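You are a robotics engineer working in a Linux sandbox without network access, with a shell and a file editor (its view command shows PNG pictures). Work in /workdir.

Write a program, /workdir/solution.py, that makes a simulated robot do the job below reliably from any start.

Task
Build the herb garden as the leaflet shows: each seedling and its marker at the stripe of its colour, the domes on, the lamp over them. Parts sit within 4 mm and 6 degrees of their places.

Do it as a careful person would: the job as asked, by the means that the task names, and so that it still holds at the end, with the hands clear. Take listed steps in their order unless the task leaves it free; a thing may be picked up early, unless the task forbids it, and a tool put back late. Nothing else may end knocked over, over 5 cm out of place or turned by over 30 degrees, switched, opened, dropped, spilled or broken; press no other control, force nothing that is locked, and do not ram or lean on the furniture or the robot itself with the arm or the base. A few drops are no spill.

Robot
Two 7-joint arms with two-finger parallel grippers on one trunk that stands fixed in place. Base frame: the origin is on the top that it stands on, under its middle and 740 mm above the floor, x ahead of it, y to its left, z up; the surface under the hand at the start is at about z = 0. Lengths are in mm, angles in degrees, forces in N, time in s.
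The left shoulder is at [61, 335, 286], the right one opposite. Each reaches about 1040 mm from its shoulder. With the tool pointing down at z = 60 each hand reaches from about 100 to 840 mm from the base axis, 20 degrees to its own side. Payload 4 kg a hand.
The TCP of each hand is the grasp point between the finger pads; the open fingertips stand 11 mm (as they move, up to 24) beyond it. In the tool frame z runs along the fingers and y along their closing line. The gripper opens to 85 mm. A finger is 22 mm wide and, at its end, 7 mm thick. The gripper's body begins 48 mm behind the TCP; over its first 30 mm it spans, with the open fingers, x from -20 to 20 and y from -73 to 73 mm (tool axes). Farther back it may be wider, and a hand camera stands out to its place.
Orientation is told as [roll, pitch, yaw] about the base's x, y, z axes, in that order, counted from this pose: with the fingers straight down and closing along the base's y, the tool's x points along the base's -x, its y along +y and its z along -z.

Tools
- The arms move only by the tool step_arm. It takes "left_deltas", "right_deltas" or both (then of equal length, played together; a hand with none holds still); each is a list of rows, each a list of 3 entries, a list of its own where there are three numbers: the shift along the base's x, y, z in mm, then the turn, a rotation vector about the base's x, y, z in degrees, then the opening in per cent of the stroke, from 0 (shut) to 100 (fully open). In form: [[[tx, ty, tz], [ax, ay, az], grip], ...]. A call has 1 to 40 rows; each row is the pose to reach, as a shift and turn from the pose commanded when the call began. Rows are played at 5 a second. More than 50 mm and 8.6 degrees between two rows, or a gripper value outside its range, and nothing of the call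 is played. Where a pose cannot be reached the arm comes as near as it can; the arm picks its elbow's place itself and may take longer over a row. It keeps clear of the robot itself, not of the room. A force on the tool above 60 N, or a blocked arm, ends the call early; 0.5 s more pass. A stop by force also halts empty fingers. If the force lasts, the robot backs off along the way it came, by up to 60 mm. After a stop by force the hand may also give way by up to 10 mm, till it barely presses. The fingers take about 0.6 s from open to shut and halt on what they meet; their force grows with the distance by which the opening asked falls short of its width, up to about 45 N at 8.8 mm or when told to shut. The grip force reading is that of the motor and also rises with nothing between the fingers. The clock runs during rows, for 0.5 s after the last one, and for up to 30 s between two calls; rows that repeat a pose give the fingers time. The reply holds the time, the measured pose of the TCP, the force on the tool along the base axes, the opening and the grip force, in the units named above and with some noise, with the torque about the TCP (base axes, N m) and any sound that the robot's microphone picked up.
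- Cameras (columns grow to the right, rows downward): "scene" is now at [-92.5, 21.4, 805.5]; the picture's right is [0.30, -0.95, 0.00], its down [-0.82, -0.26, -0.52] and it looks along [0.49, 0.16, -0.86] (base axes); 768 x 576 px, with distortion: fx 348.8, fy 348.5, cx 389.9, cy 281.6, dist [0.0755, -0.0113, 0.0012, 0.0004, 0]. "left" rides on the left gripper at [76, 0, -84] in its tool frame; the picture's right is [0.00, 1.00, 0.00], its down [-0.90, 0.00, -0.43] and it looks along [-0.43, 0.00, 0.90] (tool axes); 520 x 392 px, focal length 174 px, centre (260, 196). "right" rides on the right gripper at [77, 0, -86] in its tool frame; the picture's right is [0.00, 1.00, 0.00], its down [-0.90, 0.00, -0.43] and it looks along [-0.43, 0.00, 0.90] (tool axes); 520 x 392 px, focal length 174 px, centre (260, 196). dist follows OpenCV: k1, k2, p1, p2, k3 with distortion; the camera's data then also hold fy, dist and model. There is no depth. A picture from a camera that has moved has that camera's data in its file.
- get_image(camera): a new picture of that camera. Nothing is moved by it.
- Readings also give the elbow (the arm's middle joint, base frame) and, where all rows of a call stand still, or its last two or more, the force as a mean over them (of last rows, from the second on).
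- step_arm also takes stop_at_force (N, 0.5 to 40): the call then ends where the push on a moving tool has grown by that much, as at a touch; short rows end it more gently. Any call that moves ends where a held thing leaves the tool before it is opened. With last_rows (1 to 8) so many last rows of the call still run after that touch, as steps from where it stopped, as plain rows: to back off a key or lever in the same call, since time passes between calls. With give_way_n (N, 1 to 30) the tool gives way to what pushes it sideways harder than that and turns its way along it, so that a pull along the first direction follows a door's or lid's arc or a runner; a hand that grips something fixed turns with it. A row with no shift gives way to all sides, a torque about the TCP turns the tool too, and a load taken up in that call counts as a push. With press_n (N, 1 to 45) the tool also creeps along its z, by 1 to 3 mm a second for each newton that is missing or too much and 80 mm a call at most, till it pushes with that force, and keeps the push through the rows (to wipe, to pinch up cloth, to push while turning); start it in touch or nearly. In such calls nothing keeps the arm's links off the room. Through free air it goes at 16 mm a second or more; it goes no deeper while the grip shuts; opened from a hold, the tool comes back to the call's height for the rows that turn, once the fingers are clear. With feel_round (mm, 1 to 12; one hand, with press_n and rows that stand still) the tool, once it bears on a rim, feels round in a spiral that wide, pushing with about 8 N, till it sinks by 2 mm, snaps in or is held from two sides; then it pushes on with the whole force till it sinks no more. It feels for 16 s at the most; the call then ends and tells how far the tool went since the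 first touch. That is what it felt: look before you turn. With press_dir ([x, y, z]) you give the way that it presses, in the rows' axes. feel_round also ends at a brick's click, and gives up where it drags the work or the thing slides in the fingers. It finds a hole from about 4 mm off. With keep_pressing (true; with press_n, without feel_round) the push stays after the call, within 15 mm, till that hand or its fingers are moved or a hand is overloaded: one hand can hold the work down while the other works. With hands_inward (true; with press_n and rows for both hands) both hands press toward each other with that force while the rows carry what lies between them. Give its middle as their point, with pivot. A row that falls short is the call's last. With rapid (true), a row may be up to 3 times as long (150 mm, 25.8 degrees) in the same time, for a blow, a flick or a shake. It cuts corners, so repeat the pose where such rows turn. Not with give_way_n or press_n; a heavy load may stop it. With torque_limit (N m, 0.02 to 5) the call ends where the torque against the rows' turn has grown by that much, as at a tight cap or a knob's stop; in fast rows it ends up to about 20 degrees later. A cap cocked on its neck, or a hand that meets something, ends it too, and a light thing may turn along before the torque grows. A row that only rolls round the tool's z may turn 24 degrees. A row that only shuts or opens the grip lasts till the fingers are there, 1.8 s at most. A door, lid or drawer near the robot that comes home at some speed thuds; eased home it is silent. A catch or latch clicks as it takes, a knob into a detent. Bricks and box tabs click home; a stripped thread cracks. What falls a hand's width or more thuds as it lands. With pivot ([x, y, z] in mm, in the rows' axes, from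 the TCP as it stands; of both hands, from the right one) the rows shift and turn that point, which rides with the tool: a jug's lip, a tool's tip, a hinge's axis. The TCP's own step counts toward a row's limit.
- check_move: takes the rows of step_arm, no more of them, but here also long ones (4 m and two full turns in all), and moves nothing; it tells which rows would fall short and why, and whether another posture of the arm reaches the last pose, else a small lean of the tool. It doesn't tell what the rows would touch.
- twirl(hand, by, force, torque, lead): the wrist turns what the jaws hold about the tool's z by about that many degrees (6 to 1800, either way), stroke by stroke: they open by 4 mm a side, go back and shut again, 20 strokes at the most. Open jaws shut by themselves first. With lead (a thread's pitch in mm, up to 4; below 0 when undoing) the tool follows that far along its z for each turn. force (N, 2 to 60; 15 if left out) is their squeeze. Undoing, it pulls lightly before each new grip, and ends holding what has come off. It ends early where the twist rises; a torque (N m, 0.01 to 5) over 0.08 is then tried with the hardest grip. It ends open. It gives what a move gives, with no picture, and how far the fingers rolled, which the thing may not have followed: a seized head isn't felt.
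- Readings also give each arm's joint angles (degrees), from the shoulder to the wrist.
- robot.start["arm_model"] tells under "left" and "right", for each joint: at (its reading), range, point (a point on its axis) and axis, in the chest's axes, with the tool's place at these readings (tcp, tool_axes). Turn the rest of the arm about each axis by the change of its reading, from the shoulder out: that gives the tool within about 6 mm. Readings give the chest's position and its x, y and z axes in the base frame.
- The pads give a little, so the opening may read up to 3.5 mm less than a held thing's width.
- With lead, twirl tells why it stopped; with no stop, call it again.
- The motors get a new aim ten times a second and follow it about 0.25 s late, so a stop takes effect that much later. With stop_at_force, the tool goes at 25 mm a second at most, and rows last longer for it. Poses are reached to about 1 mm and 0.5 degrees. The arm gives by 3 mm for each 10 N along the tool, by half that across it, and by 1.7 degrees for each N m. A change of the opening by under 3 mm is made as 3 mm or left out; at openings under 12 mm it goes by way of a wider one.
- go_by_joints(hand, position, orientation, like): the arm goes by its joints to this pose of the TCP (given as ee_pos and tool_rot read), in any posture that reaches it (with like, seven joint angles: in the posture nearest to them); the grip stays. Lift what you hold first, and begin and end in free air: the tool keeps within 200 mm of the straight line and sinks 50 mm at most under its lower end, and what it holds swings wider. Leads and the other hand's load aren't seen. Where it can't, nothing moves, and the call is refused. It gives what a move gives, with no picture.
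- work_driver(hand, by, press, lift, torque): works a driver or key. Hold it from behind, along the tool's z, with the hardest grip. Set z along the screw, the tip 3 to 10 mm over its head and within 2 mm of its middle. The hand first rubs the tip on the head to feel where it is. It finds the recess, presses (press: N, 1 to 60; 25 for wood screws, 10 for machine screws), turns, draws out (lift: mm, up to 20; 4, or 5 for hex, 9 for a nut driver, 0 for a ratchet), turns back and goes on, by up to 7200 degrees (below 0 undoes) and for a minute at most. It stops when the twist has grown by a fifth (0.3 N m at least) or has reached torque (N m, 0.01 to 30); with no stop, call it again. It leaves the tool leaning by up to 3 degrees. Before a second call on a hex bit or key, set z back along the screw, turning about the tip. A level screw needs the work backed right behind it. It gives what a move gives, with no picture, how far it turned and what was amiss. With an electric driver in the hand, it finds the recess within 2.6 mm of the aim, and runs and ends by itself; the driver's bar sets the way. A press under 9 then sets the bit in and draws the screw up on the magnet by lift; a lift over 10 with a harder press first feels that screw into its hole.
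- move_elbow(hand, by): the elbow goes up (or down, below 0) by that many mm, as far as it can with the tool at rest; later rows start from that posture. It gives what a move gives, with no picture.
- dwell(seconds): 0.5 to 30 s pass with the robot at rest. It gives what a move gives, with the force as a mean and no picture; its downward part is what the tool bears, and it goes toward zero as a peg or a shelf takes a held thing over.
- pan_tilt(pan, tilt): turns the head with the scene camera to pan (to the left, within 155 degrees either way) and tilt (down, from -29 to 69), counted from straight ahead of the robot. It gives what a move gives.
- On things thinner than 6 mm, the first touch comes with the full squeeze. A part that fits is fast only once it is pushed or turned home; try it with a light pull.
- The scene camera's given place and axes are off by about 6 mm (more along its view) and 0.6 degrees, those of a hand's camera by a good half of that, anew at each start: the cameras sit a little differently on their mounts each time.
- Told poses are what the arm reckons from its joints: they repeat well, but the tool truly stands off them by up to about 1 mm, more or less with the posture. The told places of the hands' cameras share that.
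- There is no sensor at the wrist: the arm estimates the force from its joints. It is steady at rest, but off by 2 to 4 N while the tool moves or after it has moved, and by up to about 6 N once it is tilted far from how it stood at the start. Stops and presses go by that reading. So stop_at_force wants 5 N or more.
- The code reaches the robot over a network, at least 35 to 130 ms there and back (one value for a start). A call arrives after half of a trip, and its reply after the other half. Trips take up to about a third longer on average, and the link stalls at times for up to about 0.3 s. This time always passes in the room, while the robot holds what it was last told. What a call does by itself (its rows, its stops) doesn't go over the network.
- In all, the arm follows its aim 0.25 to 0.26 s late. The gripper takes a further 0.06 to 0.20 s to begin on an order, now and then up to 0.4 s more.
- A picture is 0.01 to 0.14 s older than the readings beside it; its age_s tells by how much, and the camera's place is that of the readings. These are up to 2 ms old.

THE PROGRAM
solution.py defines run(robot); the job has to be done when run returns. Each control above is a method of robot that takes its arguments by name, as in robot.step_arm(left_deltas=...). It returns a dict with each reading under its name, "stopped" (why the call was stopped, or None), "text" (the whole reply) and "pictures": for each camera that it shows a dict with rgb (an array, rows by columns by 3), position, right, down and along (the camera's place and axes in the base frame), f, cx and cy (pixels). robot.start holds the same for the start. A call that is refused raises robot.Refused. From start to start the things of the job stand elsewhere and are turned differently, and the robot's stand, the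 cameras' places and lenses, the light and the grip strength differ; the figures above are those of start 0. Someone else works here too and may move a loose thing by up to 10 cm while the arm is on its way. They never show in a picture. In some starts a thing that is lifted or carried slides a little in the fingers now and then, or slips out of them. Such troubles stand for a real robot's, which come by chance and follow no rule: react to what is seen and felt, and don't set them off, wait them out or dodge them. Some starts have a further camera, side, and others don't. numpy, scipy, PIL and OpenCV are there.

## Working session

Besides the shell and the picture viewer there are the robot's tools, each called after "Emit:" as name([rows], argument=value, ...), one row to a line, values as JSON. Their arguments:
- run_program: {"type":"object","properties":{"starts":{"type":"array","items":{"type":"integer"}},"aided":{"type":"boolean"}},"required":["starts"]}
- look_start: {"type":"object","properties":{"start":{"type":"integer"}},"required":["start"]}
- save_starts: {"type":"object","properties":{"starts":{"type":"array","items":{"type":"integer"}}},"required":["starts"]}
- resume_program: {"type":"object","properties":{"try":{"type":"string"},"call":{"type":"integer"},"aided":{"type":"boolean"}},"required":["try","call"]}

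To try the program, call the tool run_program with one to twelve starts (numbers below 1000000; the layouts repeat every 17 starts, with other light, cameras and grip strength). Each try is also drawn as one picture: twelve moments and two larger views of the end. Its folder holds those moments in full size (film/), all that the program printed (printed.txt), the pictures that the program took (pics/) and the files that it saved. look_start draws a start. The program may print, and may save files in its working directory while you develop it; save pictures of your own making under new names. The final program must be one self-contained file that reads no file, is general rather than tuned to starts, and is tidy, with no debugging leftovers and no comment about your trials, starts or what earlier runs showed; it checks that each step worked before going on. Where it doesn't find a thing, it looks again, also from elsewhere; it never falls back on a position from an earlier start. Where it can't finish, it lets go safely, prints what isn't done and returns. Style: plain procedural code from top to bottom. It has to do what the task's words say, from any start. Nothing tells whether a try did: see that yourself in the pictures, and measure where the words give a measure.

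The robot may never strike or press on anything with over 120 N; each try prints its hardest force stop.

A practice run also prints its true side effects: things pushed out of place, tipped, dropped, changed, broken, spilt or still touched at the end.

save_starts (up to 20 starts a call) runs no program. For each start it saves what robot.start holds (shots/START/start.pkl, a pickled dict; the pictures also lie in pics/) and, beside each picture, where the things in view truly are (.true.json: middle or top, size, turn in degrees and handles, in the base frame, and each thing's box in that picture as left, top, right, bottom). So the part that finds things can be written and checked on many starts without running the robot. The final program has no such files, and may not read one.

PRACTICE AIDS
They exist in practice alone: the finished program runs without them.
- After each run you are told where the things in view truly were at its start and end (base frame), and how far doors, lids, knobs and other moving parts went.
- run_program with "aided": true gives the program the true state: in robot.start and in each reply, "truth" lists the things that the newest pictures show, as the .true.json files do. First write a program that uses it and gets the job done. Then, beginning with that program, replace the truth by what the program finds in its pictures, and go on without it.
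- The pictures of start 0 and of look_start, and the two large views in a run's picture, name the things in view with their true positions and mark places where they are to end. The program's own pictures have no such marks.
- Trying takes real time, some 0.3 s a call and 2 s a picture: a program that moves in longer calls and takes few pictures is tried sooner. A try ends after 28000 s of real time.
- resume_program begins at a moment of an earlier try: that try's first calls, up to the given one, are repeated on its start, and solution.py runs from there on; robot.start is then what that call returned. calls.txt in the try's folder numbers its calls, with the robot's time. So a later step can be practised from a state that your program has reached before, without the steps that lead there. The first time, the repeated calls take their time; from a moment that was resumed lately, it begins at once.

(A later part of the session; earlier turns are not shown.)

View /workdir/runs/032_start225/film.png

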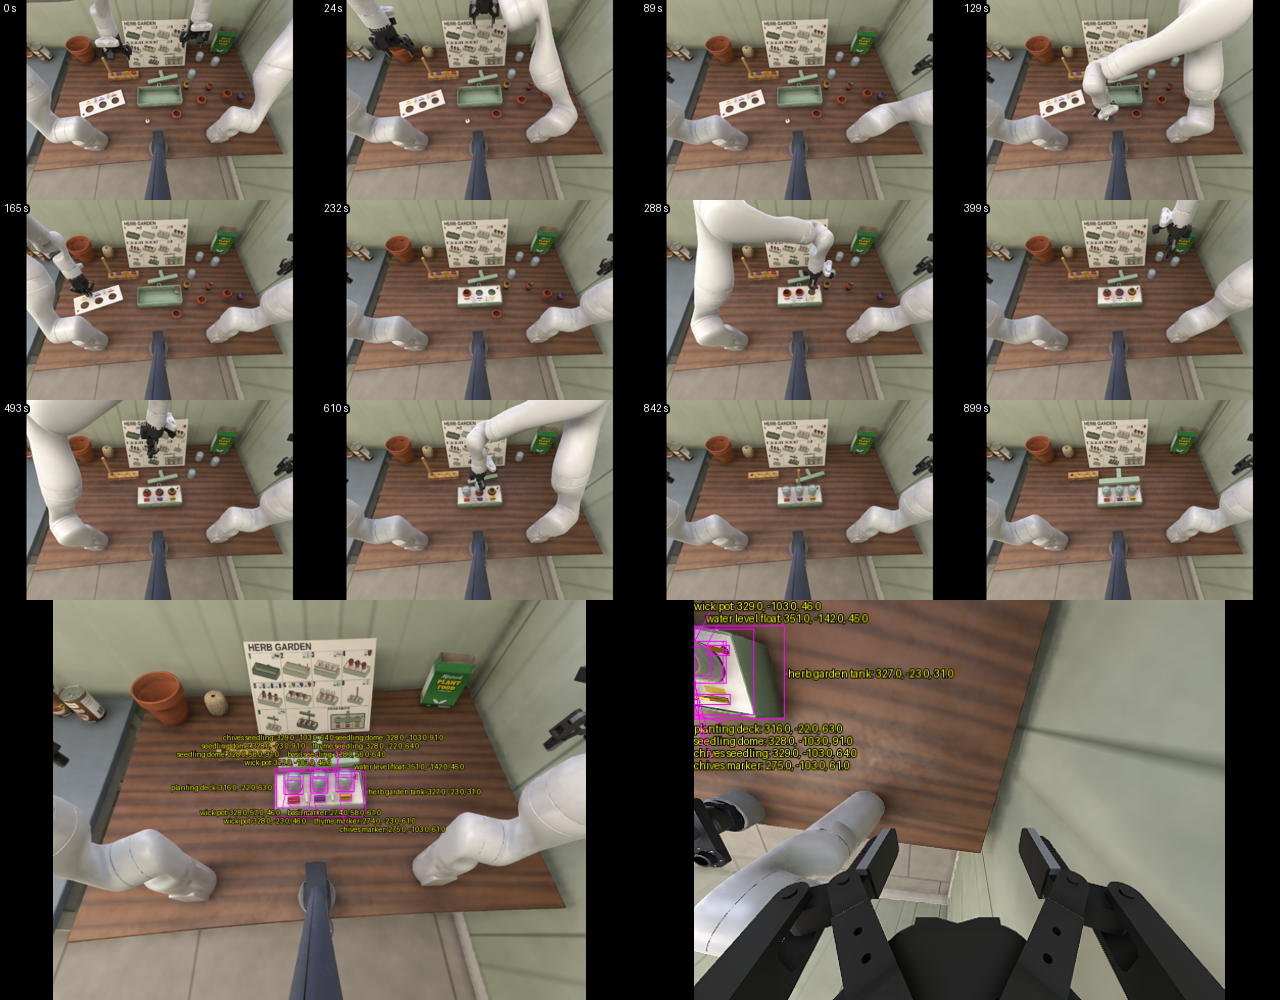

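```bash
cd /workdir; cat tmp/tr.py; awk '/== dome 2/,/== dome 3/' runs/032_start225/log.txt | cut -c1-170 | grep -v "^    rec\|picture" | head -120
```

```text
import sys,re
run,name=sys.argv[1],sys.argv[2]; verbose=len(sys.argv)>3
L=open(f'runs/{run}/log.txt').read().split('\n')
i=[k for k,l in enumerate(L) if l.startswith(f'== {name} call')][0]
j=[k for k,l in enumerate(L) if k>i and (l.startswith(('== ok','== FAILED','== end')))][0]
on=False; prevw=None; out=[]
for l in L[i:j+1]:
    if l.startswith(name+':'): on=True
    m=re.match(r'  #(\d+) (\w+) (\w) t\S+ n(\d+) (\[.*?\]) (\[.*?\]) F(\[.*?\]) w(\S+) f(\S+) q\[.*?\] ?(.*)',l)
    if m:
        w=float(m[8]); F=eval(m[7]); big=max(map(abs,F))>8
        if on and (m[10] or big or (float(m[9])>1.3)!=prevw or verbose): out.append(f"#{m[1]} {m[3]} {[round(x) for x in eval(m[5])]} F{[round(x) for x in F]} w{w} f{m[9]} {m[10][:50]}")
        prevw=float(m[9])>1.3; continue
    if not on: continue
    m=re.match(r'  #(\d+) picture',l)
    if m: out.append(f'#{m[1]} pic'); continue
    m=re.match(r'    rec (.*) sp(\S+) m(\S+) s(\S+) n(\d+)',l)
    if m:
        if m[1]==name: out[-1]+=f' {m[3][1:]}/{m[5]}'
        continue
    out.append(l.strip()[:130])
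print(' | '.join(out).replace('| grasp','\n grasp').replace('| ==','\n=='))
== dome 2 call 320 t 529 wall 1023
    grasp dome 2 c1 right [-13, 549, 42, 70, 0, 0] at [0, 0, 42] w57+16 0.2s
  #321 step r t532 n10 [451.5, -249.9, 155.6] [-0.1, 0.2, -100.7] F[0.2, 0.7, -0.1] w72.5 f0.1 q[16, 23, 7, 109, -4, 49, 72] 
  #322 step r t535 n9 [594.4, -457.1, 124.0] [-0.3, -0.2, -123.8] F[0.4, 0.4, 0.8] w72.5 f0.0 q[-6, 42, 14, 80, -11, 60, 78] 
  #324 step r t536 n1 [594.3, -457.4, 124.9] [0.0, -0.1, -123.8] F[-0.3, -0.4, 0.4] w72.5 f0.1 q[-6, 42, 14, 80, -11, 59, 78] 
  #325 step r t539 n16 [593.5, -457.7, 45.0] [0.3, 0.1, -123.8] F[-2.1, 1.6, 1.4] w72.5 f0.0 q[-6, 48, 13, 84, -13, 48, 80] 
  #327 step r t540 n2 [593.8, -457.7, 41.8] [0.3, 0.1, -123.8] F[-1.8, -0.9, 1.0] w72.5 f0.0 q[-6, 49, 13, 84, -13, 48, 80] 
  #328 step r t542 n2 [593.8, -457.6, 42.3] [0.3, 0.1, -123.8] F[-2.0, -1.2, 4.2] w53.8 f12.5 q[-6, 49, 13, 84, -13, 48, 80] 
  #329 step r t544 n6 [594.2, -457.7, 102.2] [0.1, -0.1, -123.8] F[-0.2, 1.6, 0.3] w51.1 f0.1 q[-6, 44, 14, 81, -11, 56, 78] stopped in row 6 (right hand): the held thing
dome 2: it has slipped out of the fingers
  #330 step r t546 n6 [594.4, -457.6, 162.2] [0.0, -0.1, -123.8] F[-0.2, 0.3, -1.0] w51.1 f0.1 q[-6, 40, 14, 77, -10, 64, 77] 
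  #331 step r t548 n7 [598.5, -432.6, 227.9] [0.1, -0.2, -100.1] F[-1.0, 0.6, 0.5] w85.0 f0.1 q[-7, 36, 8, 71, -4, 74, 94] 
  #333 step r t551 n10 [452.6, -408.8, 228.1] [0.0, -0.2, -137.1] F[-1.1, 1.0, 0.3] w85.0 f0.1 q[0, 17, 15, 102, -5, 62, 60] 
  #334 step r t554 n10 [450.8, -414.5, 228.1] [0.0, -0.1, 149.8] F[-2.8, 0.0, 0.9] w85.0 f0.0 q[11, 18, 31, 102, -11, 62, -7] 
  #335 step r t556 n10 [449.6, -421.3, 228.1] [-0.2, -0.3, 76.7] F[-0.4, -1.3, 0.1] w85.0 f0.0 q[22, 21, 49, 103, -18, 64, -71] 
  #336 step r t558 n10 [600.4, -461.3, 172.0] [0.1, 0.5, 40.3] F[1.3, -0.7, 1.4] w85.0 f0.1 q[11, 46, 48, 75, -34, 74, -102] 
    grasp dome 2 c2 right [-13, 556, 41, -122, 0, 0] at [0, 0, 42] w57+16 0.2s
  #338 step r t563 n3 [600.8, -461.0, 278.7] [0.2, 0.5, 40.4] F[-1.8, 0.3, 2.0] w73.3 f0.1 q[9, 41, 50, 62, -30, 89, -106] 
  #339 go_b r t566 n0 [600.9, -461.2, 279.7] [0.3, 0.4, 40.0] F[2.2, 1.3, -1.1] w73.3 f0.0 q[-14, 36, 0, 61, 0, 84, -126] 
  #340 step r t567 n6 [601.0, -458.7, 125.4] [-0.1, 0.1, 44.9] F[1.1, 0.4, 1.9] w73.3 f0.2 q[-14, 43, -1, 78, 1, 59, -122] 
  #342 step r t568 n1 [601.0, -458.7, 124.9] [-0.1, 0.1, 44.9] F[-1.0, -0.4, -0.2] w73.3 f0.0 q[-14, 43, -1, 78, 1, 59, -122] 
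  #343 step r t573 n17 [600.6, -459.4, 45.6] [-0.1, 0.1, 44.9] F[2.3, 1.3, 1.8] w73.3 f0.0 q[-14, 49, 0, 82, 0, 49, -122] 
  #345 step r t574 n2 [600.8, -459.4, 41.7] [-0.1, 0.1, 44.9] F[-0.6, -1.5, 0.3] w73.3 f0.0 q[-14, 50, 0, 82, 0, 49, -122] 
  #346 step r t576 n2 [600.8, -459.4, 41.8] [-0.2, 0.1, 44.9] F[-0.7, -1.4, 0.7] w53.8 f12.4 q[-14, 50, 0, 82, 0, 48, -122] 
  #347 step r t578 n6 [600.5, -458.8, 101.9] [-0.1, 0.1, 44.9] F[0.1, 0.9, -0.7] w53.8 f12.1 q[-14, 44, -1, 79, 1, 56, -122] 
  #348 step r t581 n11 [543.7, -225.0, 181.0] [-0.1, -0.2, 69.8] F[-0.5, 0.8, -0.6] w53.8 f12.3 q[7, 32, -8, 88, 5, 61, -126] 
  #349 step r t583 n10 [327.9, -22.9, 180.1] [0.1, 0.2, 105.1] F[1.1, 1.0, -1.0] w53.8 f12.4 q[33, 24, -22, 104, 11, 54, -134] 
    held dome 2 [0.89, 0.85, 0.9] d[-0.6, 0.1, 0.6, -0.0, -0.4, 0.0]
  #351 step r t584 n1 [328.7, -22.4, 170.9] [0.1, 0.2, 105.0] F[-0.5, 2.9, -0.8] w53.8 f12.1 q[33, 24, -22, 105, 11, 53, -134] 
  #352 step r t586 n4 [328.7, -22.5, 154.1] [0.1, 0.2, 105.0] F[1.1, 1.3, -0.3] w53.8 f12.3 q[34, 26, -21, 106, 12, 50, -135] 
    held dome 2 [0.82, 0.76, 0.77] d[-0.6, -0.0, 0.8, -0.0, -0.6, 0.0]
  #354 step r t587 n2 [328.6, -22.3, 151.0] [-0.2, 0.8, 105.0] F[-0.1, 1.0, 1.8] w53.8 f12.5 q[35, 26, -20, 106, 13, 50, -136] 
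  #355 step r t591 n21 [328.4, -21.9, 112.3] [-0.2, 0.8, 105.0] F[-0.2, 0.7, 0.1] w53.8 f12.4 q[36, 30, -18, 109, 14, 43, -138] stopped in row 19 (right hand): the force 
   depth 0 [-0.   0.1  8.4 -0.1 -0.2  0. ] True
  #356 step r t594 n11 [328.3, -22.2, 155.9] [-0.2, 0.8, 105.0] F[0.2, 1.0, -1.2] w54.2 f12.3 q[35, 26, -20, 106, 12, 50, -136] 
    held dome 2 [0.86, 0.66, 0.71] d[-0.5, -0.3, -0.0, 0.0, -0.2, 0.0]
  #358 step r t595 n2 [328.3, -23.1, 150.4] [0.4, 0.1, 105.1] F[-1.7, 0.5, 1.0] w54.2 f12.7 q[34, 26, -20, 106, 11, 50, -134] 
  #359 step r t599 n21 [328.0, -22.1, 112.7] [-0.1, 0.3, 105.1] F[-0.2, -0.3, 1.0] w54.2 f12.6 q[36, 30, -18, 109, 13, 43, -136] stopped in row 18 (right hand): the force
   depth 0 [-0.1  0.6  9.5  0.  -0.1  0.1] True
  #360 step r t602 n11 [328.2, -22.4, 154.5] [-0.1, 0.3, 105.0] F[-0.3, 0.9, -1.6] w54.2 f12.1 q[35, 26, -19, 106, 11, 50, -134] 
    held dome 2 [0.92, 0.89, 0.89] d[-0.5, -0.3, -0.0, 0.1, -0.2, -0.0]
  #362 step r t603 n2 [329.1, -23.2, 150.2] [0.0, 0.3, 105.0] F[-0.2, -0.1, -1.2] w54.2 f13.0 q[35, 26, -18, 107, 11, 49, -134] 
  #363 step r t607 n21 [329.5, -23.1, 113.1] [0.0, 0.3, 105.0] F[-0.5, 1.6, 0.0] w53.8 f12.0 q[37, 30, -17, 109, 12, 43, -136] stopped in row 18 (right hand): the force o
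   depth 0 [ 0.5 -0.4 10.   0.  -0.   0. ] True
  #364 step r t610 n11 [329.5, -23.1, 154.3] [0.4, 0.1, 105.1] F[0.7, 0.8, -1.8] w53.8 f12.3 q[36, 26, -18, 106, 10, 50, -133] 
    held dome 2 [0.84, 0.91, 0.88] d[-1.1, -0.0, 1.2, 0.0, -0.8, -0.0]
  #366 step r t611 n2 [328.0, -21.6, 151.7] [0.1, 0.8, 105.1] F[0.7, -0.5, -1.3] w53.8 f12.2 q[37, 26, -17, 106, 11, 50, -134] 
  #367 step r t615 n21 [327.7, -21.5, 112.5] [0.1, 0.8, 105.1] F[0.4, -1.0, 0.1] w53.8 f12.3 q[38, 30, -16, 109, 12, 43, -136] stopped in row 19 (right hand): the force o
   depth 0 [-0.5  0.5  7.9  0.1  0.1  0.1] True
  #368 step r t618 n11 [328.1, -22.3, 155.6] [0.1, 0.8, 105.1] F[1.3, 1.4, 0.8] w53.8 f12.7 q[37, 25, -16, 106, 10, 50, -134] 
  #369 step r t619 n1 [328.0, -23.0, 181.8] [0.1, 0.7, 105.1] F[0.1, 0.4, -2.0] w53.8 f12.4 q[37, 23, -17, 104, 9, 55, -132] 
    held dome 2 [0.93, 0.93, 0.66] d[-0.6, -0.3, -0.3, -0.0, -0.2, 0.0]
  #371 step r t620 n1 [328.6, -22.7, 170.4] [0.1, 0.8, 104.6] F[-0.3, 0.3, 0.8] w53.8 f11.7 q[37, 24, -16, 105, 9, 53, -133] 
  #372 step r t621 n4 [328.0, -22.7, 153.8] [0.0, 0.3, 104.6] F[0.4, 0.4, 1.1] w53.8 f12.3 q[37, 25, -16, 106, 9, 50, -133] 
    held dome 2 [0.89, 0.92, 0.87] d[-1.0, -0.2, 1.0, -0.0, -0.7, 0.0]
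  #374 step r t622 n1 [328.4, -23.7, 151.4] [0.1, 0.8, 105.1] F[-0.7, 1.6, -1.0] w53.8 f12.7 q[38, 26, -16, 106, 10, 50, -133] 
  #375 step r t626 n21 [327.9, -23.8, 112.3] [0.1, 0.8, 105.1] F[0.3, -0.8, 0.7] w53.8 f12.2 q[39, 29, -14, 109, 11, 43, -134] stopped in row 19 (right hand): the force o
   depth 0 [-0.1 -0.3  8.2 -0.   0.1  0.1] True
  #376 step r t629 n11 [328.1, -23.4, 155.6] [0.1, 0.8, 105.1] F[-0.9, 0.9, 0.1] w53.8 f12.4 q[38, 25, -15, 106, 9, 50, -133] 
    held dome 2 [0.91, 0.72, 0.83] d[-0.6, -0.1, -0.4, 0.0, -0.1, -0.0]
  #378 step r t630 n2 [329.3, -22.0, 150.1] [0.0, 0.3, 104.5] F[0.9, 1.2, -0.3] w53.8 f12.2 q[38, 26, -15, 107, 9, 49, -133] 
  #379 step r t634 n21 [329.4, -21.6, 111.6] [0.0, 0.3, 104.6] F[-0.5, 0.8, -1.1] w53.8 f12.4 q[39, 30, -13, 109, 10, 43, -134] stopped in row 19 (right hand): the force 
   depth 0 [-0.   0.3  8.8 -0.1 -0.1 -0.3] True
  #380 step r t637 n11 [329.4, -21.5, 155.1] [0.0, 0.3, 104.6] F[-0.4, 1.1, -3.1] w53.8 f12.1 q[38, 25, -14, 106, 8, 50, -132] 
    held dome 2 [0.75, 0.75, 0.82] d[-1.2, 0.2, 0.5, -0.0, -0.6, -0.0]
  #382 step r t638 n2 [327.5, -22.9, 150.6] [0.0, 0.3, 105.1] F[-0.3, -0.4, -0.4] w53.8 f12.4 q[39, 25, -14, 107, 8, 49, -132] 
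  #383 step r t642 n20 [327.6, -22.4, 111.8] [0.2, 0.8, 105.1] F[-1.2, 0.6, 1.2] w53.8 f12.0 q[40, 29, -12, 109, 10, 43, -133] stopped in row 18 (right hand): the force o
   depth 0 [-0.  -0.1  8.1 -0.2  0.2  0.1] True
  #384 step r t645 n11 [327.4, -22.9, 154.9] [0.1, 0.8, 105.1] F[-0.1, 0.6, 0.4] w53.8 f12.0 q[40, 25, -13, 106, 8, 50, -132] 
    held dome 2 [0.86, 0.99, 0.99] d[-1.0, -0.1, 0.3, 0.1, -0.5, -0.0]
  #386 step r t647 n2 [329.7, -23.8, 150.6] [0.0, 0.3, 105.1] F[0.4, 0.9, -0.2] w53.8 f11.9 q[39, 25, -13, 107, 8, 49, -131] 
  #387 step r t651 n21 [329.2, -23.9, 110.8] [0.0, 0.4, 105.1] F[-0.2, 0.4, 1.6] w53.8 f12.3 q[40, 29, -12, 110, 9, 42, -132] stopped in row 19 (right hand): the force on
   depth 0 [-0.2 -0.1  7.4  0.2 -0.   0.1] True
  #388 step r t654 n11 [329.1, -23.7, 154.8] [0.0, 0.3, 105.1] F[-1.5, 0.1, 0.4] w53.8 f11.7 q[40, 25, -12, 107, 7, 50, -130] 
  #389 step r t655 n3 [328.4, -22.3, 180.6] [-0.1, 0.7, 105.2] F[0.0, 0.9, -1.5] w53.8 f12.3 q[40, 23, -12, 104, 7, 54, -130] 
    held dome 2 [0.86, 0.86, 0.75] d[-0.9, -0.0, -1.2, 0.0, -0.1, -0.0]
  #391 step r t656 n1 [328.6, -22.5, 169.2] [-0.1, 0.3, 104.7] F[-0.2, 1.0, -1.1] w53.8 f12.0 q[40, 23, -12, 105, 7, 52, -131] 
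  #392 step r t658 n4 [328.1, -23.7, 152.8] [0.0, 0.3, 104.6] F[0.5, -0.9, -0.5] w53.8 f12.4 q[40, 25, -12, 107, 7, 49, -131] 
    held dome 2 [0.82, 0.92, 0.96] d[-1.2, 0.1, -0.1, 0.1, -0.4, -0.0]
  #394 step r t659 n2 [329.7, -20.5, 150.7] [0.0, 0.7, 105.1] F[2.0, 1.9, 0.3] w53.8 f12.3 q[41, 26, -12, 106, 7, 50, -131] 
  #395 step r t663 n21 [329.2, -20.8, 110.4] [0.0, 0.7, 105.1] F[-0.1, 1.6, -0.4] w53.8 f12.1 q[42, 30, -10, 109, 8, 43, -132] stopped in row 20 (right hand): the force o
   depth 0 [-0.2  0.2  7.2 -0.1 -0.1  0.2] True
  #396 step r t666 n11 [329.4, -20.6, 154.7] [0.0, 0.7, 105.1] F[1.4, 1.0, -0.7] w53.8 f12.6 q[41, 25, -11, 106, 7, 50, -130] 
    held dome 2 [0.92, 0.8, 0.8] d[-1.1, 0.2, 1.5, -0.0, -0.8, -0.0]
  #398 step r t667 n2 [327.5, -24.2, 151.2] [0.1, 0.7, 105.1] F[0.3, 1.3, 0.4] w53.8 f12.3 q[41, 25, -11, 107, 7, 49, -130] 
  #399 step r t672 n20 [328.1, -23.7, 109.7] [-0.2, 0.8, 104.6] F[1.7, 1.3, 1.0] w53.8 f12.0 q[42, 29, -9, 110, 8, 42, -132] stopped in row 20 (right hand): the force on 
   depth 0 [ 0.7 -0.1  4.9  0.2 -0.2 -0.4] True
  #400 step r t675 n12 [327.7, -23.2, 156.4] [-0.2, 0.7, 104.6] F[-0.7, 0.6, -1.1] w53.8 f12.1 q[42, 24, -10, 107, 6, 50, -130] 
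    held dome 2 [0.75, 0.8, 0.81] d[-1.1, -0.1, -1.3, 0.1, -0.0, -0.0]
  #402 step r t676 n3 [329.8, -23.1, 149.1] [0.3, 0.6, 105.1] F[-1.2, 2.0, 0.2] w53.8 f11.9 q[42, 26, -10, 106, 6, 49, -129] 
  #403 step r t680 n21 [330.1, -23.1, 109.1] [0.3, 0.2, 105.1] F[-1.6, 1.1, 0.8] w53.8 f12.3 q[42, 29, -9, 110, 6, 42, -130] stopped in row 19 (right hand): the force on 
   depth 0 [-0.6 -0.1  7.2 -0.1  0.2  0.1] True
  #404 step r t683 n11 [330.1, -22.7, 153.1] [0.2, 0.2, 105.1] F[2.3, -1.2, -1.7] w53.8 f11.7 q[42, 25, -9, 106, 5, 49, -128] 
    held dome 2 [0.83, 0.76, 0.79] d[-1.2, 0.0, -1.2, 0.0, -0.2, -0.0]
  #406 step r t684 n2 [327.6, -21.5, 148.7] [0.2, 0.2, 105.1] F[0.5, 1.8, 0.2] w53.8 f11.7 q[42, 25, -9, 107, 5, 49, -129] 
  #407 step r t689 n20 [327.7, -20.8, 109.0] [0.0, 0.2, 105.1] F[0.5, 1.3, 1.8] w53.8 f11.6 q[43, 29, -8, 110, 6, 42, -130] stopped in row 19 (right hand): the force on t
   depth 0 [ 0.3  0.9  7.1  0.1 -0.   0.1] True
  #408 step r t691 n11 [328.1, -21.3, 152.9] [0.0, 0.2, 105.1] F[-0.9, 1.6, -1.0] w53.8 f11.8 q[43, 25, -8, 107, 5, 49, -129] 
dome 2: it does not go into its place
  #409 step r t693 n6 [327.8, -21.4, 213.5] [0.0, 0.2, 105.1] F[0.6, 2.4, -0.7] w53.8 f11.6 q[42, 20, -9, 101, 4, 60, -127] 
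  #410 step r t696 n8 [200.2, -1.1, 179.0] [0.2, 0.4, 149.7] F[0.7, 1.5, -0.6] w53.8 f12.0 q[51, 18, -21, 113, 8, 51, -106] 
    held dome 2 [0.72, 0.97, 0.96] d[-0.0, -0.1, -3.9, 0.0, -0.0, -0.0] SLID
  #412 step r t698 n5 [201.0, -0.1, 176.3] [0.2, 0.5, 164.8] F[-1.7, 0.7, 3.2] w53.8 f12.1 q[48, 18, -24, 113, 10, 50, -93] 
    held dome 2 [0.97, 0.97, 0.94] d[0.0, 0.1, -0.1, 0.1, 0.0, -0.0]
  #414 step r t699 n1 [200.1, -0.8, 166.2] [0.2, 0.0, 164.8] F[0.5, 1.1, 1.0] w53.8 f11.6 q[48, 19, -24, 114, 10, 49, -93] 
  #415 step r t704 n25 [200.4, -0.5, 44.8] [0.2, 0.0, 164.8] F[-1.1, 0.3, 0.9] w53.8 f12.3 q[55, 34, -16, 122, 20, 26, -102] 
    held dome 2 [1.0, 1.0, 1.0] d[0.3, 0.0, -0.3, 0.0, 0.2, -0.0]
  #417 step r t705 n2 [200.4, -0.7, 41.2] [0.2, 0.0, 164.8] F[0.2, -0.2, 1.3] w53.8 f11.6 q[55, 35, -16, 122, 20, 26, -102] 
  #418 step r t706 n3 [200.8, 0.0, 37.0] [0.1, 0.0, 165.2] F[1.0, 0.7, 6.4] w53.8 f12.3 q[56, 35, -15, 122, 21, 25, -102] 
   depth 0 [ 0.6  0.1 -0.9 -0.   0.   0.2] True
  #419 step r t708 n2 [200.8, 0.0, 37.1] [-0.1, -0.1, 165.2] F[1.2, 0.4, 1.5] w66.3 f0.0 q[56, 35, -15, 122, 21, 25, -102] 
  #420 step r t710 n6 [200.3, 0.3, 89.8] [-0.2, -0.1, 165.2] F[-0.1, 0.6, 0.1] w66.3 f0.1 q[52, 28, -20, 120, 16, 34, -98] 
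    grasp dome 2 c1 right [67, 358, 42, -82, 0, 0] at [0, 0, 42] w57+16 0.4s
  #421 step r t711 n4 [199.5, -0.6, 160.1] [-0.1, -0.1, 165.2] F[0.4, 2.3, -1.9] w72.5 f0.2 q[48, 20, -23, 115, 10, 47, -93] 
  #423 step r t712 n1 [201.1, -0.6, 160.0] [-0.1, -0.1, 165.2] F[-1.0, 1.2, -1.2] w72.5 f0.0 q[48, 20, -23, 115, 10, 47, -92] 
  #424 step r t718 n23 [201.0, -0.1, 44.8] [0.2, -0.1, 164.9] F[0.3, 1.7, 0.4] w72.5 f0.0 q[55, 34, -16, 122, 20, 26, -101] 
  #426 step r t719 n2 [200.3, -0.2, 41.1] [0.2, 0.0, 164.9] F[1.5, 0.0, 0.5] w72.5 f0.0 q[56, 35, -15, 122, 20, 26, -102] 
  #427 step r t720 n2 [200.6, -0.2, 41.2] [0.1, 0.3, 164.9] F[0.1, -1.6, 1.2] w54.2 f10.2 q[56, 34, -15, 122, 20, 26, -102] 
  #428 step r t722 n6 [200.5, 0.2, 102.0] [0.1, 0.4, 164.9] F[0.7, 1.4, 0.5] w54.2 f9.8 q[52, 27, -20, 119, 15, 37, -97] 
  #429 step r t724 n8 [328.3, -21.9, 179.7] [0.1, 0.3, 150.1] F[-0.2, 0.8, -0.8] w54.2 f10.7 q[36, 23, -18, 104, 9, 54, -88] 
```

```bash
cd /workdir; awk '/== dome 2/,/== dome 3/' runs/032_start225/log.txt | cut -c1-190 | grep -v "^    rec" | tail -22;  echo; awk '/== dome 2/,/== dome 3/' runs/032_start218/log.txt | cut -c1-150 | grep "depth\|grasp\|dome 2:\|held" ; grep -n "dome\|pot" src/b_models.py; grep -h -A1 "stopped" runs/032_start2*/log.txt | grep -c depth
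```

```text
  #421 step r t711 n4 [199.5, -0.6, 160.1] [-0.1, -0.1, 165.2] F[0.4, 2.3, -1.9] w72.5 f0.2 q[48, 20, -23, 115, 10, 47, -93] 
  #422 picture right
  #423 step r t712 n1 [201.1, -0.6, 160.0] [-0.1, -0.1, 165.2] F[-1.0, 1.2, -1.2] w72.5 f0.0 q[48, 20, -23, 115, 10, 47, -92] 
  #424 step r t718 n23 [201.0, -0.1, 44.8] [0.2, -0.1, 164.9] F[0.3, 1.7, 0.4] w72.5 f0.0 q[55, 34, -16, 122, 20, 26, -101] 
  #425 picture right
  #426 step r t719 n2 [200.3, -0.2, 41.1] [0.2, 0.0, 164.9] F[1.5, 0.0, 0.5] w72.5 f0.0 q[56, 35, -15, 122, 20, 26, -102] 
  #427 step r t720 n2 [200.6, -0.2, 41.2] [0.1, 0.3, 164.9] F[0.1, -1.6, 1.2] w54.2 f10.2 q[56, 34, -15, 122, 20, 26, -102] 
  #428 step r t722 n6 [200.5, 0.2, 102.0] [0.1, 0.4, 164.9] F[0.7, 1.4, 0.5] w54.2 f9.8 q[52, 27, -20, 119, 15, 37, -97] 
  #429 step r t724 n8 [328.3, -21.9, 179.7] [0.1, 0.3, 150.1] F[-0.2, 0.8, -0.8] w54.2 f10.7 q[36, 23, -18, 104, 9, 54, -88] 
  #430 picture right
    held dome 2 [0.95, 0.93, 0.96] d[0.1, 0.0, 0.5, 0.1, -0.0, -0.0]
  #431 step r t725 n1 [327.1, -21.9, 170.1] [0.1, 0.3, 150.1] F[-1.3, 1.3, 1.0] w54.2 f9.7 q[36, 24, -17, 105, 9, 52, -88] 
  #432 step r t726 n4 [327.9, -21.9, 154.2] [0.1, 0.3, 150.1] F[0.3, -0.4, -1.4] w54.2 f9.9 q[37, 25, -17, 106, 10, 50, -88] 
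  #433 picture right
    held dome 2 [0.97, 0.97, 0.97] d[0.3, 0.0, 0.4, 0.1, -0.0, -0.0]
  #434 step r t727 n2 [328.0, -20.9, 149.5] [0.1, 0.3, 150.1] F[1.3, -0.1, 1.4] w54.2 f10.3 q[37, 26, -17, 107, 10, 49, -89] 
  #435 step r t732 n20 [328.0, -21.4, 101.9] [0.1, 0.4, 150.0] F[-2.0, -1.0, 5.4] w54.2 f11.2 q[39, 30, -15, 110, 12, 41, -90] 
   depth 0 [ 0.2  0.1 -0.9 -0.1 -0.  -0.1] True
  #436 step r t734 n2 [327.9, -21.5, 101.9] [0.1, 0.4, 150.0] F[-0.6, -0.2, 0.5] w66.7 f0.1 q[39, 30, -15, 110, 12, 41, -90] 
  #437 step r t735 n6 [328.0, -21.8, 154.9] [0.0, 0.4, 150.0] F[-0.4, 1.1, -0.5] w66.7 f0.1 q[37, 25, -16, 107, 9, 50, -88] 
  #438 picture right
== dome 3 call 438 t 735 wall 1423

    grasp dome 2 c0 right [-7, 399, 41, 68, 0, 0] at [0, 0, 42] w57+16 0.2s
    held dome 2 [1.0, 1.0, 1.0] d[-0.0, -0.2, 0.2, 0.0, -0.1, -0.0]
    held dome 2 [1.0, 1.0, 1.0] d[0.1, -0.3, 0.1, 0.1, -0.0, -0.0]
   depth 0 [ 0.6  0.4  9.8 -0.2  0.1 -0. ] True
    held dome 2 [1.0, 1.0, 1.0] d[-0.0, -0.3, 0.1, -0.0, -0.0, 0.0]
   depth 0 [ 0.   0.2  9.3  0.2 -0.  -0. ] True
    held dome 2 [1.0, 1.0, 1.0] d[-0.2, -0.2, 0.2, -0.0, -0.1, 0.0]
   depth 0 [ 0.3  0.   9.3 -0.2 -0.3 -0.1] True
    held dome 2 [1.0, 1.0, 1.0] d[-0.3, -0.1, 0.1, -0.0, -0.2, 0.0]
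   depth 0 [-0.3  0.   9.2 -0.1  0.3  0.3] True
    held dome 2 [0.99, 0.99, 0.99] d[-1.6, -0.4, 0.4, 0.1, -0.6, -0.0]
    held dome 2 [1.0, 1.0, 1.0] d[-1.5, -0.3, 0.4, 0.0, -0.6, 0.0]
   depth 0 [ 0.1 -0.   8.3  0.2 -0.1 -0.1] True
    held dome 2 [0.92, 0.96, 0.93] d[-1.6, -0.2, 0.3, -0.0, -0.6, 0.0]
   depth 0 [ 0.1  0.4  8.9  0.1 -0.1 -0.1] True
    held dome 2 [0.96, 0.96, 0.96] d[-1.6, -0.2, 0.1, -0.0, -0.6, 0.0]
   depth 0 [-0.1 -0.5  8.  -0.4 -0.  -0.1] True
    held dome 2 [0.96, 0.96, 0.96] d[-2.6, -0.3, 0.3, 0.0, -1.0, 0.0]
   depth 0 [ 0.  -0.2  9.3  0.3  0.2  0.5] True
    held dome 2 [1.0, 1.0, 1.0] d[-2.6, -0.3, 0.3, 0.0, -0.9, 0.0]
    held dome 2 [1.0, 1.0, 1.0] d[-2.5, -0.3, 0.2, 0.0, -0.9, -0.0]
   depth 0 [ 0.8 -0.3  8.9 -0.1 -0.3 -0.2] True
    held dome 2 [0.96, 1.0, 1.0] d[-1.8, -0.2, -0.6, 0.0, -0.5, -0.0]
   depth 0 [ 0.3  0.5  9.5  0.1  0.2 -0.1] True
    held dome 2 [1.0, 0.97, 1.0] d[-1.8, -0.2, -1.1, -0.0, -0.4, 0.0]
   depth 0 [-0.4  0.2  9.   0.2 -0.3  0.2] True
    held dome 2 [0.96, 0.96, 1.0] d[-1.7, -0.2, -1.2, -0.0, -0.3, 0.0]
   depth 0 [ 0.4  0.4  8.4 -0.   0.   0.2] True
dome 2: it does not go into its place
    held dome 2 [1.0, 1.0, 1.0] d[-2.0, -0.3, -2.1, 0.1, -0.2, -0.0]
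    held dome 2 [1.0, 1.0, 1.0] d[-1.9, -0.4, -2.2, 0.1, -0.2, -0.0]
   depth 0 [ 0.5 -0.3 -1.6  0.1 -0.   0.1] True
    grasp dome 2 c5 left [-78, 398, 42, -72, 0, 0] at [0, 0, 42] w57+16 0.4s
    held dome 2 [1.0, 1.0, 1.0] d[-0.1, -0.3, 0.1, 0.0, -0.0, -0.0]
    held dome 2 [0.94, 0.94, 0.95] d[0.0, -0.2, 0.0, 0.1, 0.1, -0.0]
   depth 0 [ 0.2 -0.7 -0.9 -0.1  0.1 -0.1] True
131:    "pot": [lathe([(18.7, 0), (23.5, 38)], "clay"), lathe([(28, 38), (28, 41)], "clay"),
133:    "dome": [lathe([(28.3, 0), (28.3, 44), (26, 51), (22.6, 55), (17, 59)], "clear", rounding=OUTLINE_ONLY)],
205
```

```bash
cd /workdir; cat src/b_models.py; cat tmp/show.py
```

```text
# ---------------------------------------------------------------- shapes
# A model is a list of convex pieces. A row of a piece's "edges" holds a point, the edge's
# direction, the normals of the two faces that meet there and the radius of its rounding.

def edge_rows(points, along, normal_a, normal_b, rounding=0.):
    columns = [np.broadcast_to(v, np.shape(points)) for v in (points, along, normal_a, normal_b)]
    return np.hstack(columns + [np.full((len(points), 1), rounding)])


def stations(a, b):
    """Points spread between a and b, clear of both ends."""
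    count = int(np.ceil(norm(b - a) ** 0.7 * 0.7))
    return a + np.outer((np.arange(count) + 0.75) / (count + 0.5), b - a)


def spokes(count):
    angles = np.arange(count) * 2 * np.pi / count
    return np.c_[np.cos(angles), np.sin(angles), np.zeros(count)]


def convex(corners, colour, edges, **more):
    planes = np.unique(ConvexHull(corners).equations.round(4), axis=0)
    middle = (corners.min(0) + corners.max(0)) / 2
    return dict(corners=corners, planes=planes, middle=middle, radius=norm(corners - middle).max(),
                colour=colour, edges=np.vstack(edges), **more)


def box(x, y, z, colour=None, rounding=0.):
    low, high = np.sort(np.array([x, y, z], float)).T
    middle, half, axes = (low + high) / 2, (high - low) / 2 - rounding, np.eye(3)
    edges = []
    for axis, sign_a, sign_b in itertools.product(range(3), (-1, 1), (-1, 1)):
        a, b = sign_a * axes[axis - 1], sign_b * axes[axis - 2]
        centre, arm = middle + (a + b) * half, axes[axis] * half
        edges.append(edge_rows(stations(centre - arm, centre + arm), axes[axis], a, b, rounding))
    return convex(np.array(list(itertools.product(x, y, z)), float), colour, edges)


def plate(contour, thickness, colour, rounding):
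    """An upright flat piece from its (x, z) contour, counterclockwise."""
    corners, face = np.insert(np.array(contour, float), 1, 0., axis=1), np.array([0., thickness / 2, 0.])
    sides = np.roll(corners, -1, axis=0) - corners
    normals, edges = unit(np.cross(sides, -face)), []
    for corner, side, normal, before in zip(corners, sides, normals, np.roll(normals, 1, axis=0)):
        edges.append(edge_rows(stations(corner - face, corner + face), unit(face), normal, before, rounding))
        edges += [edge_rows(stations(corner, corner + side) + out, unit(side), normal, unit(out), rounding)
                  for out in (face, -face)]
    return convex(np.vstack([corners + face, corners - face]), colour, edges)


def lathe(profile, colour=None, at=(0., 0.), rounding=0.):
    """A round piece from its (radius, height) profile, bottom first."""
    profile, foot, up = np.array(profile, float), np.r_[at, 0.], np.array([0., 0., 1.])
    slopes = unit(np.diff(profile, axis=0))
    normals = np.vstack([[0., -1.], slopes[:, ::-1] * [1, -1], [0., 1.]])
    out, edges = spokes(int(profile[:, 0].max() * 1.2) + 12), []
    for (radius, z), below, above in zip(profile, normals, normals[1:]):
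        edges.append(edge_rows(foot + radius * out + z * up, np.cross(up, out),
                               below[0] * out + below[1] * up, above[0] * out + above[1] * up, rounding))
    corners = np.vstack([foot + radius * spokes(14) + z * up for radius, z in profile])
    return convex(corners, colour, edges, profile=profile, foot=foot)


def mark(corners, colour=None):
    """An outline on a level face that looks up: a hole, a slot or a stripe."""
    corners, up = np.array(corners, float), [0., 0., 1.]
    sides = zip(corners, np.roll(corners, -1, axis=0))
    if len(corners) > 4:
        edges = [edge_rows(corners, unit(np.roll(corners, -1, axis=0) - np.roll(corners, 1, axis=0)), up, up)]
    else:
        edges = [edge_rows(stations(a, b), unit(b - a), up, up) for a, b in sides]
    return dict(corners=corners, middle=corners.mean(0), colour=colour, edges=np.vstack(edges))


def round_mark(x, y, z, radius, colour=None):
    return mark(np.array([x, y, z]) + radius * spokes(int(radius * 1.2) + 12), colour)


def square_mark(x, y, z, length, width):
    return mark([(x + i * length / 2, y + j * width / 2, z) for i, j in ((-1, -1), (1, -1), (1, 1), (-1, 1))])


def solids(model):
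    return [piece for piece in model if "planes" in piece]


# ---------------------------------------------------------------- the kit
# Each part's origin lies in the middle of its underside; the tank's socket is on its +y side.

HERBS = {"basil": "red", "thyme": "purple", "chives": "yellow"}
STATIONS = (-80., 0., 80.)              # x of the deck's holes, stripes and slots
HOLE_Y, STRIPE_Y, SLOT_Y = 12., -27.6, -42.
RING, SOCKET_Y, LAMP_ARM = (118., 36.), 74.3, 62.
RACK_SLOTS, RACK_POST = (-52., 0., 52.), -102.
OUTLINE_ONLY = 0.01                     # a rounded edge shows only where it bounds the silhouette
WOODINESS = np.array([[1.5], [0.], [-1.5]])     # red less blue: blind to the green and black edges of the socket


def seedling_model(colour):
    return [lathe([(19, 33), (19, 58)], colour), lathe([(14.6, 0), (19, 33)]),
            round_mark(0, 0, 58, 16.1, "other"), dict(lathe([(7, 58), (15, 72), (13, 81)]), edges=None)]


def marker_model(colour):
    stem = [(-3.4, 0), (3.4, 0), (6.6, 4.6), (6.6, 22), (-6.6, 22), (-6.6, 4.6)]
    return [box((-16.2, 16.2), (-2, 2), (24.4, 50.6), colour, OUTLINE_ONLY),
            box((-16.2, 16.2), (-4.7, 4.7), (22, 24.4), colour, OUTLINE_ONLY), plate(stem, 2.5, colour, OUTLINE_ONLY)]


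def post_model(x=0., z=0.):
    return [box((x - 7, x + 7), (-7, 7), (z, z + 190), "wood", 1.)]


def rack_model():
    return [box((-127, 83), (-25, 25), (0, 30), "wood")]


MODELS = {
    "tank": [box((-140, 140), (side * 58.3, side * 62.3), (0, 62), "green", 1.8) for side in (-1, 1)]
    + [box((side * 136, side * 140), (-62.3, 62.3), (0, 62), "green", 1.8) for side in (-1, 1)]
    + [dict(box((-138, 138), (-60, 60), (0, 4), "green"), edges=None),
       box((-12.4, 12.4), (SOCKET_Y - 12.4, SOCKET_Y + 12.4), (0, 56.5), "green"),
       square_mark(0, SOCKET_Y, 56.5, 15, 15),
       lathe([(16, 4), (16, 25)], "green", RING), round_mark(*RING, 25, 13.6)],
    "deck": [box((-135, 135), (-57.5, 57.5), (0, 6), "white"), round_mark(*RING, 6, 5.6)]
    + [box((x - 3, x + 3), (-51, -21), (6, 22), "white", 1.) for x in (-40, 40)]
    + [round_mark(x, HOLE_Y, 6, 24, "other") for x in STATIONS]
    + [square_mark(x, STRIPE_Y, 6, 34, 10) for x in STATIONS]
    + [square_mark(x, SLOT_Y, 6, 15.2, 4.3) for x in STATIONS],
    "float": [lathe([(12.5, 0), (12.5, 16)], "white"), lathe([(3.5, 16), (3.5, 74)], "orange")],
    "pot": [lathe([(18.7, 0), (23.5, 38)], "clay"), lathe([(28, 38), (28, 41)], "clay"),
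            lathe([(23.5, 41), (23.5, 52)], "clay"), round_mark(0, 0, 52, 20)],
    "dome": [lathe([(28.3, 0), (28.3, 44), (26, 51), (22.6, 55), (17, 59)], "clear", rounding=OUTLINE_ONLY)],
    "lamp": [box((-110, 110), (-16, 16), (0, 25), "green", 3.5),
             box((-12.4, 12.4), (14, LAMP_ARM - 12.4), (13, 25), "green"),
             box((-12.4, 12.4), (LAMP_ARM - 12.4, LAMP_ARM + 12.4), (0, 25), "green")],
    "post": [dict(post_model()[0], channels=WOODINESS)],
    "rack": rack_model(),
    "full rack": rack_model() + post_model(RACK_POST, 6.)
    + [box((x - 16.2, x + 16.2), (-2, 2), (32.4, 58.6)) for x in RACK_SLOTS],
    "robot": [lathe([(54, 0), (54, 58)]), box((-55, 48), (-32, 32), (58, 115)), box((-110, 72), (-31, 31), (76, 105)),
              lathe([(18, 115), (18, 900)])] + [lathe([(48, 0), (48, 330)], at=(60, y)) for y in (330, -330)],
}
MODELS.update({herb + " seedling": seedling_model(colour) for herb, colour in HERBS.items()})
MODELS.update({herb + " marker": marker_model(colour) for herb, colour in HERBS.items()})


# ---------------------------------------------------------------- the robot's build

SHOULDER = {"left": np.array([60., 330., 286.]), "right": np.array([60., -330., 286.])}
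SIDE = {"left": 1, "right": -1}
JOINT_SIGNS = {"left": np.array([-1, 1, 1, 1, 1, 1, 1]), "right": np.array([1, 1, -1, 1, -1, 1, -1])}
UPPER_ARM, FOREARM, HAND_LENGTH = 421., 314.5, 309.5
TOLD_DOWN = np.diag([-1., 1., -1., 1.])     # the tool's axes where its orientation reads zero
CAMERA_AHEAD = np.diag([1., -1., -1., 1.])  # fingers down, the camera on the +x side
STROKE = 85.


def fingertip(width):
    """How far the fingertips stand beyond the TCP at this opening."""
    return np.sqrt(57.15 ** 2 - (width / 2 - 5.5) ** 2) - 32.8


def finger_spans(width):
    """The x, y and z spans in the tool frame of both pads and of the links behind them."""
    tip, gap = fingertip(width), width / 2
    pad = [((-11, 11), (gap, gap + 7.5), (tip - 38, tip)), ((-11, 11), (gap + 7, gap + 14), (tip - 45, tip - 7))]
    links = [((-20, 20), (gap + 2, gap + 26), (-48, tip - 42)), ((-20, 20), (0, 58 + width * 0.18), (-95, -48))]
    return [[(x, (side * y[0], side * y[1]), z) for x, y, z in spans for side in (-1, 1)] for spans in (pad, links)]


HAND_BODY = [((-40, 40), (-38, 38), (-140, -75)), ((-62, -30), (-20, 20), (-140, -87)),
             ((52, 105), (-28, 28), (-140, -82)), ((-46, 85), (-48, 48), (-190, -140))]


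def skin(spans, spacing):
    """Points on the faces of boxes."""
    points = []
    for span in spans:
        axes = [np.linspace(a, b, int(np.ceil(abs(b - a) / spacing)) + 1) for a, b in span]
        grid = np.stack(np.meshgrid(*axes, indexing="ij"), -1)
        shell = np.ones(grid.shape[:3], bool)
        shell[1:-1, 1:-1, 1:-1] = False
        points.append(grid[shell])
    return np.vstack(points)


def posture(hand, T):
    """The joint angles with the elbow up, and the elbow's and the wrist's place, for one pose or many."""
    wrist = T[..., :3, 3] - HAND_LENGTH * T[..., :3, 2]
    arm = wrist - SHOULDER[hand]
    span, out, up = norm(arm), unit(arm * [1., 1., 0.]), np.array([0., 0., 1.])
    fold = np.clip((span ** 2 - UPPER_ARM ** 2 - FOREARM ** 2) / (2 * UPPER_ARM * FOREARM), -1., 1.)
    bend = np.arccos(fold)
    lift = np.arccos(arm[..., 2] / span) - np.arctan2(FOREARM * np.sin(bend), UPPER_ARM + FOREARM * fold)
    upper, fore, under = (out * np.sin(angle)[..., None] + up * np.cos(angle)[..., None]
                          for angle in (lift, lift + bend, lift + bend + np.pi / 2))
    local = np.stack([under, np.cross(up, out), fore], -2) @ T[..., :3, :3]
    angles = [bearing(arm), np.degrees(lift), 0 * lift, np.degrees(bend), bearing(local[..., 2]), tilt(local),
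              -bearing(local[..., 2, :])]
    return np.stack(angles, -1) * JOINT_SIGNS[hand], SHOULDER[hand] + UPPER_ARM * upper, wrist


def strain(hand, T):
    """A cost for nearing the joints' limits and the wrist's straight pose; over 100 is out of reach."""
    q = np.moveaxis(posture(hand, T)[0], -1, 0)
    spare = np.array([105 - abs(q[0]), 143.5 - q[3], (q[3] - 18) * 0.5, 80 - abs(q[4]), q[5] - 8, 114 - q[5],
                      (165 - abs(q[6])) * 0.5])
    return np.sum(np.maximum(1 - spare / 15, 0) ** 2 * 12 + np.clip(2 - spare, 0, 2) * 8 + (spare < 0) * 100, 0)


def to_polar(hand, T):
    """The wrist's azimuth and radius round the shoulder, the TCP's height, the tool's heading and leans."""
    arm = T[..., :3, 3] - HAND_LENGTH * T[..., :3, 2] - SHOULDER[hand]
    pitch, roll = np.degrees([-np.arcsin(np.clip(T[..., 2, 0], -1., 1.)), np.arctan2(-T[..., 2, 1], -T[..., 2, 2])])
    heading = wrap(bearing(T[..., 0]) - bearing(arm))
    return np.array([bearing(arm), norm(arm[..., :2]), T[..., 2, 3], heading, pitch, roll])


def from_polar(hand, polar):
    azimuth, radius, z, heading, pitch, roll = polar
    T = pose(z=z, yaw=azimuth + heading, pitch=pitch, roll=roll) @ CAMERA_AHEAD
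    T[:2, 3] = SHOULDER[hand][:2] + radius * pose(yaw=azimuth)[:2, 0] + HAND_LENGTH * T[:2, 2]
    return T


exec(open('/workdir/tmp/dev.py').read())
# show.py run scale x0 y0 x1 y1 n n n ...  (n with suffix r = raw)
run=sys.argv[1]; sc=float(sys.argv[2]); x0,y0,x1,y1=[int(int(a)*sc) for a in sys.argv[3:7]]
ims=[]
for a in sys.argv[7:]:
    v=load_view(run,int(a.rstrip('r'))); im=overlay(v,sc,[] if a.endswith('r') else None)[y0:y1,x0:x1].copy()
    cv2.putText(im,a,(5,20),0,.7,(0,255,255),2); ims.append(im)
mont(ims,'tmp/a.png',max(1,min(len(ims),1700//(x1-x0))))
```

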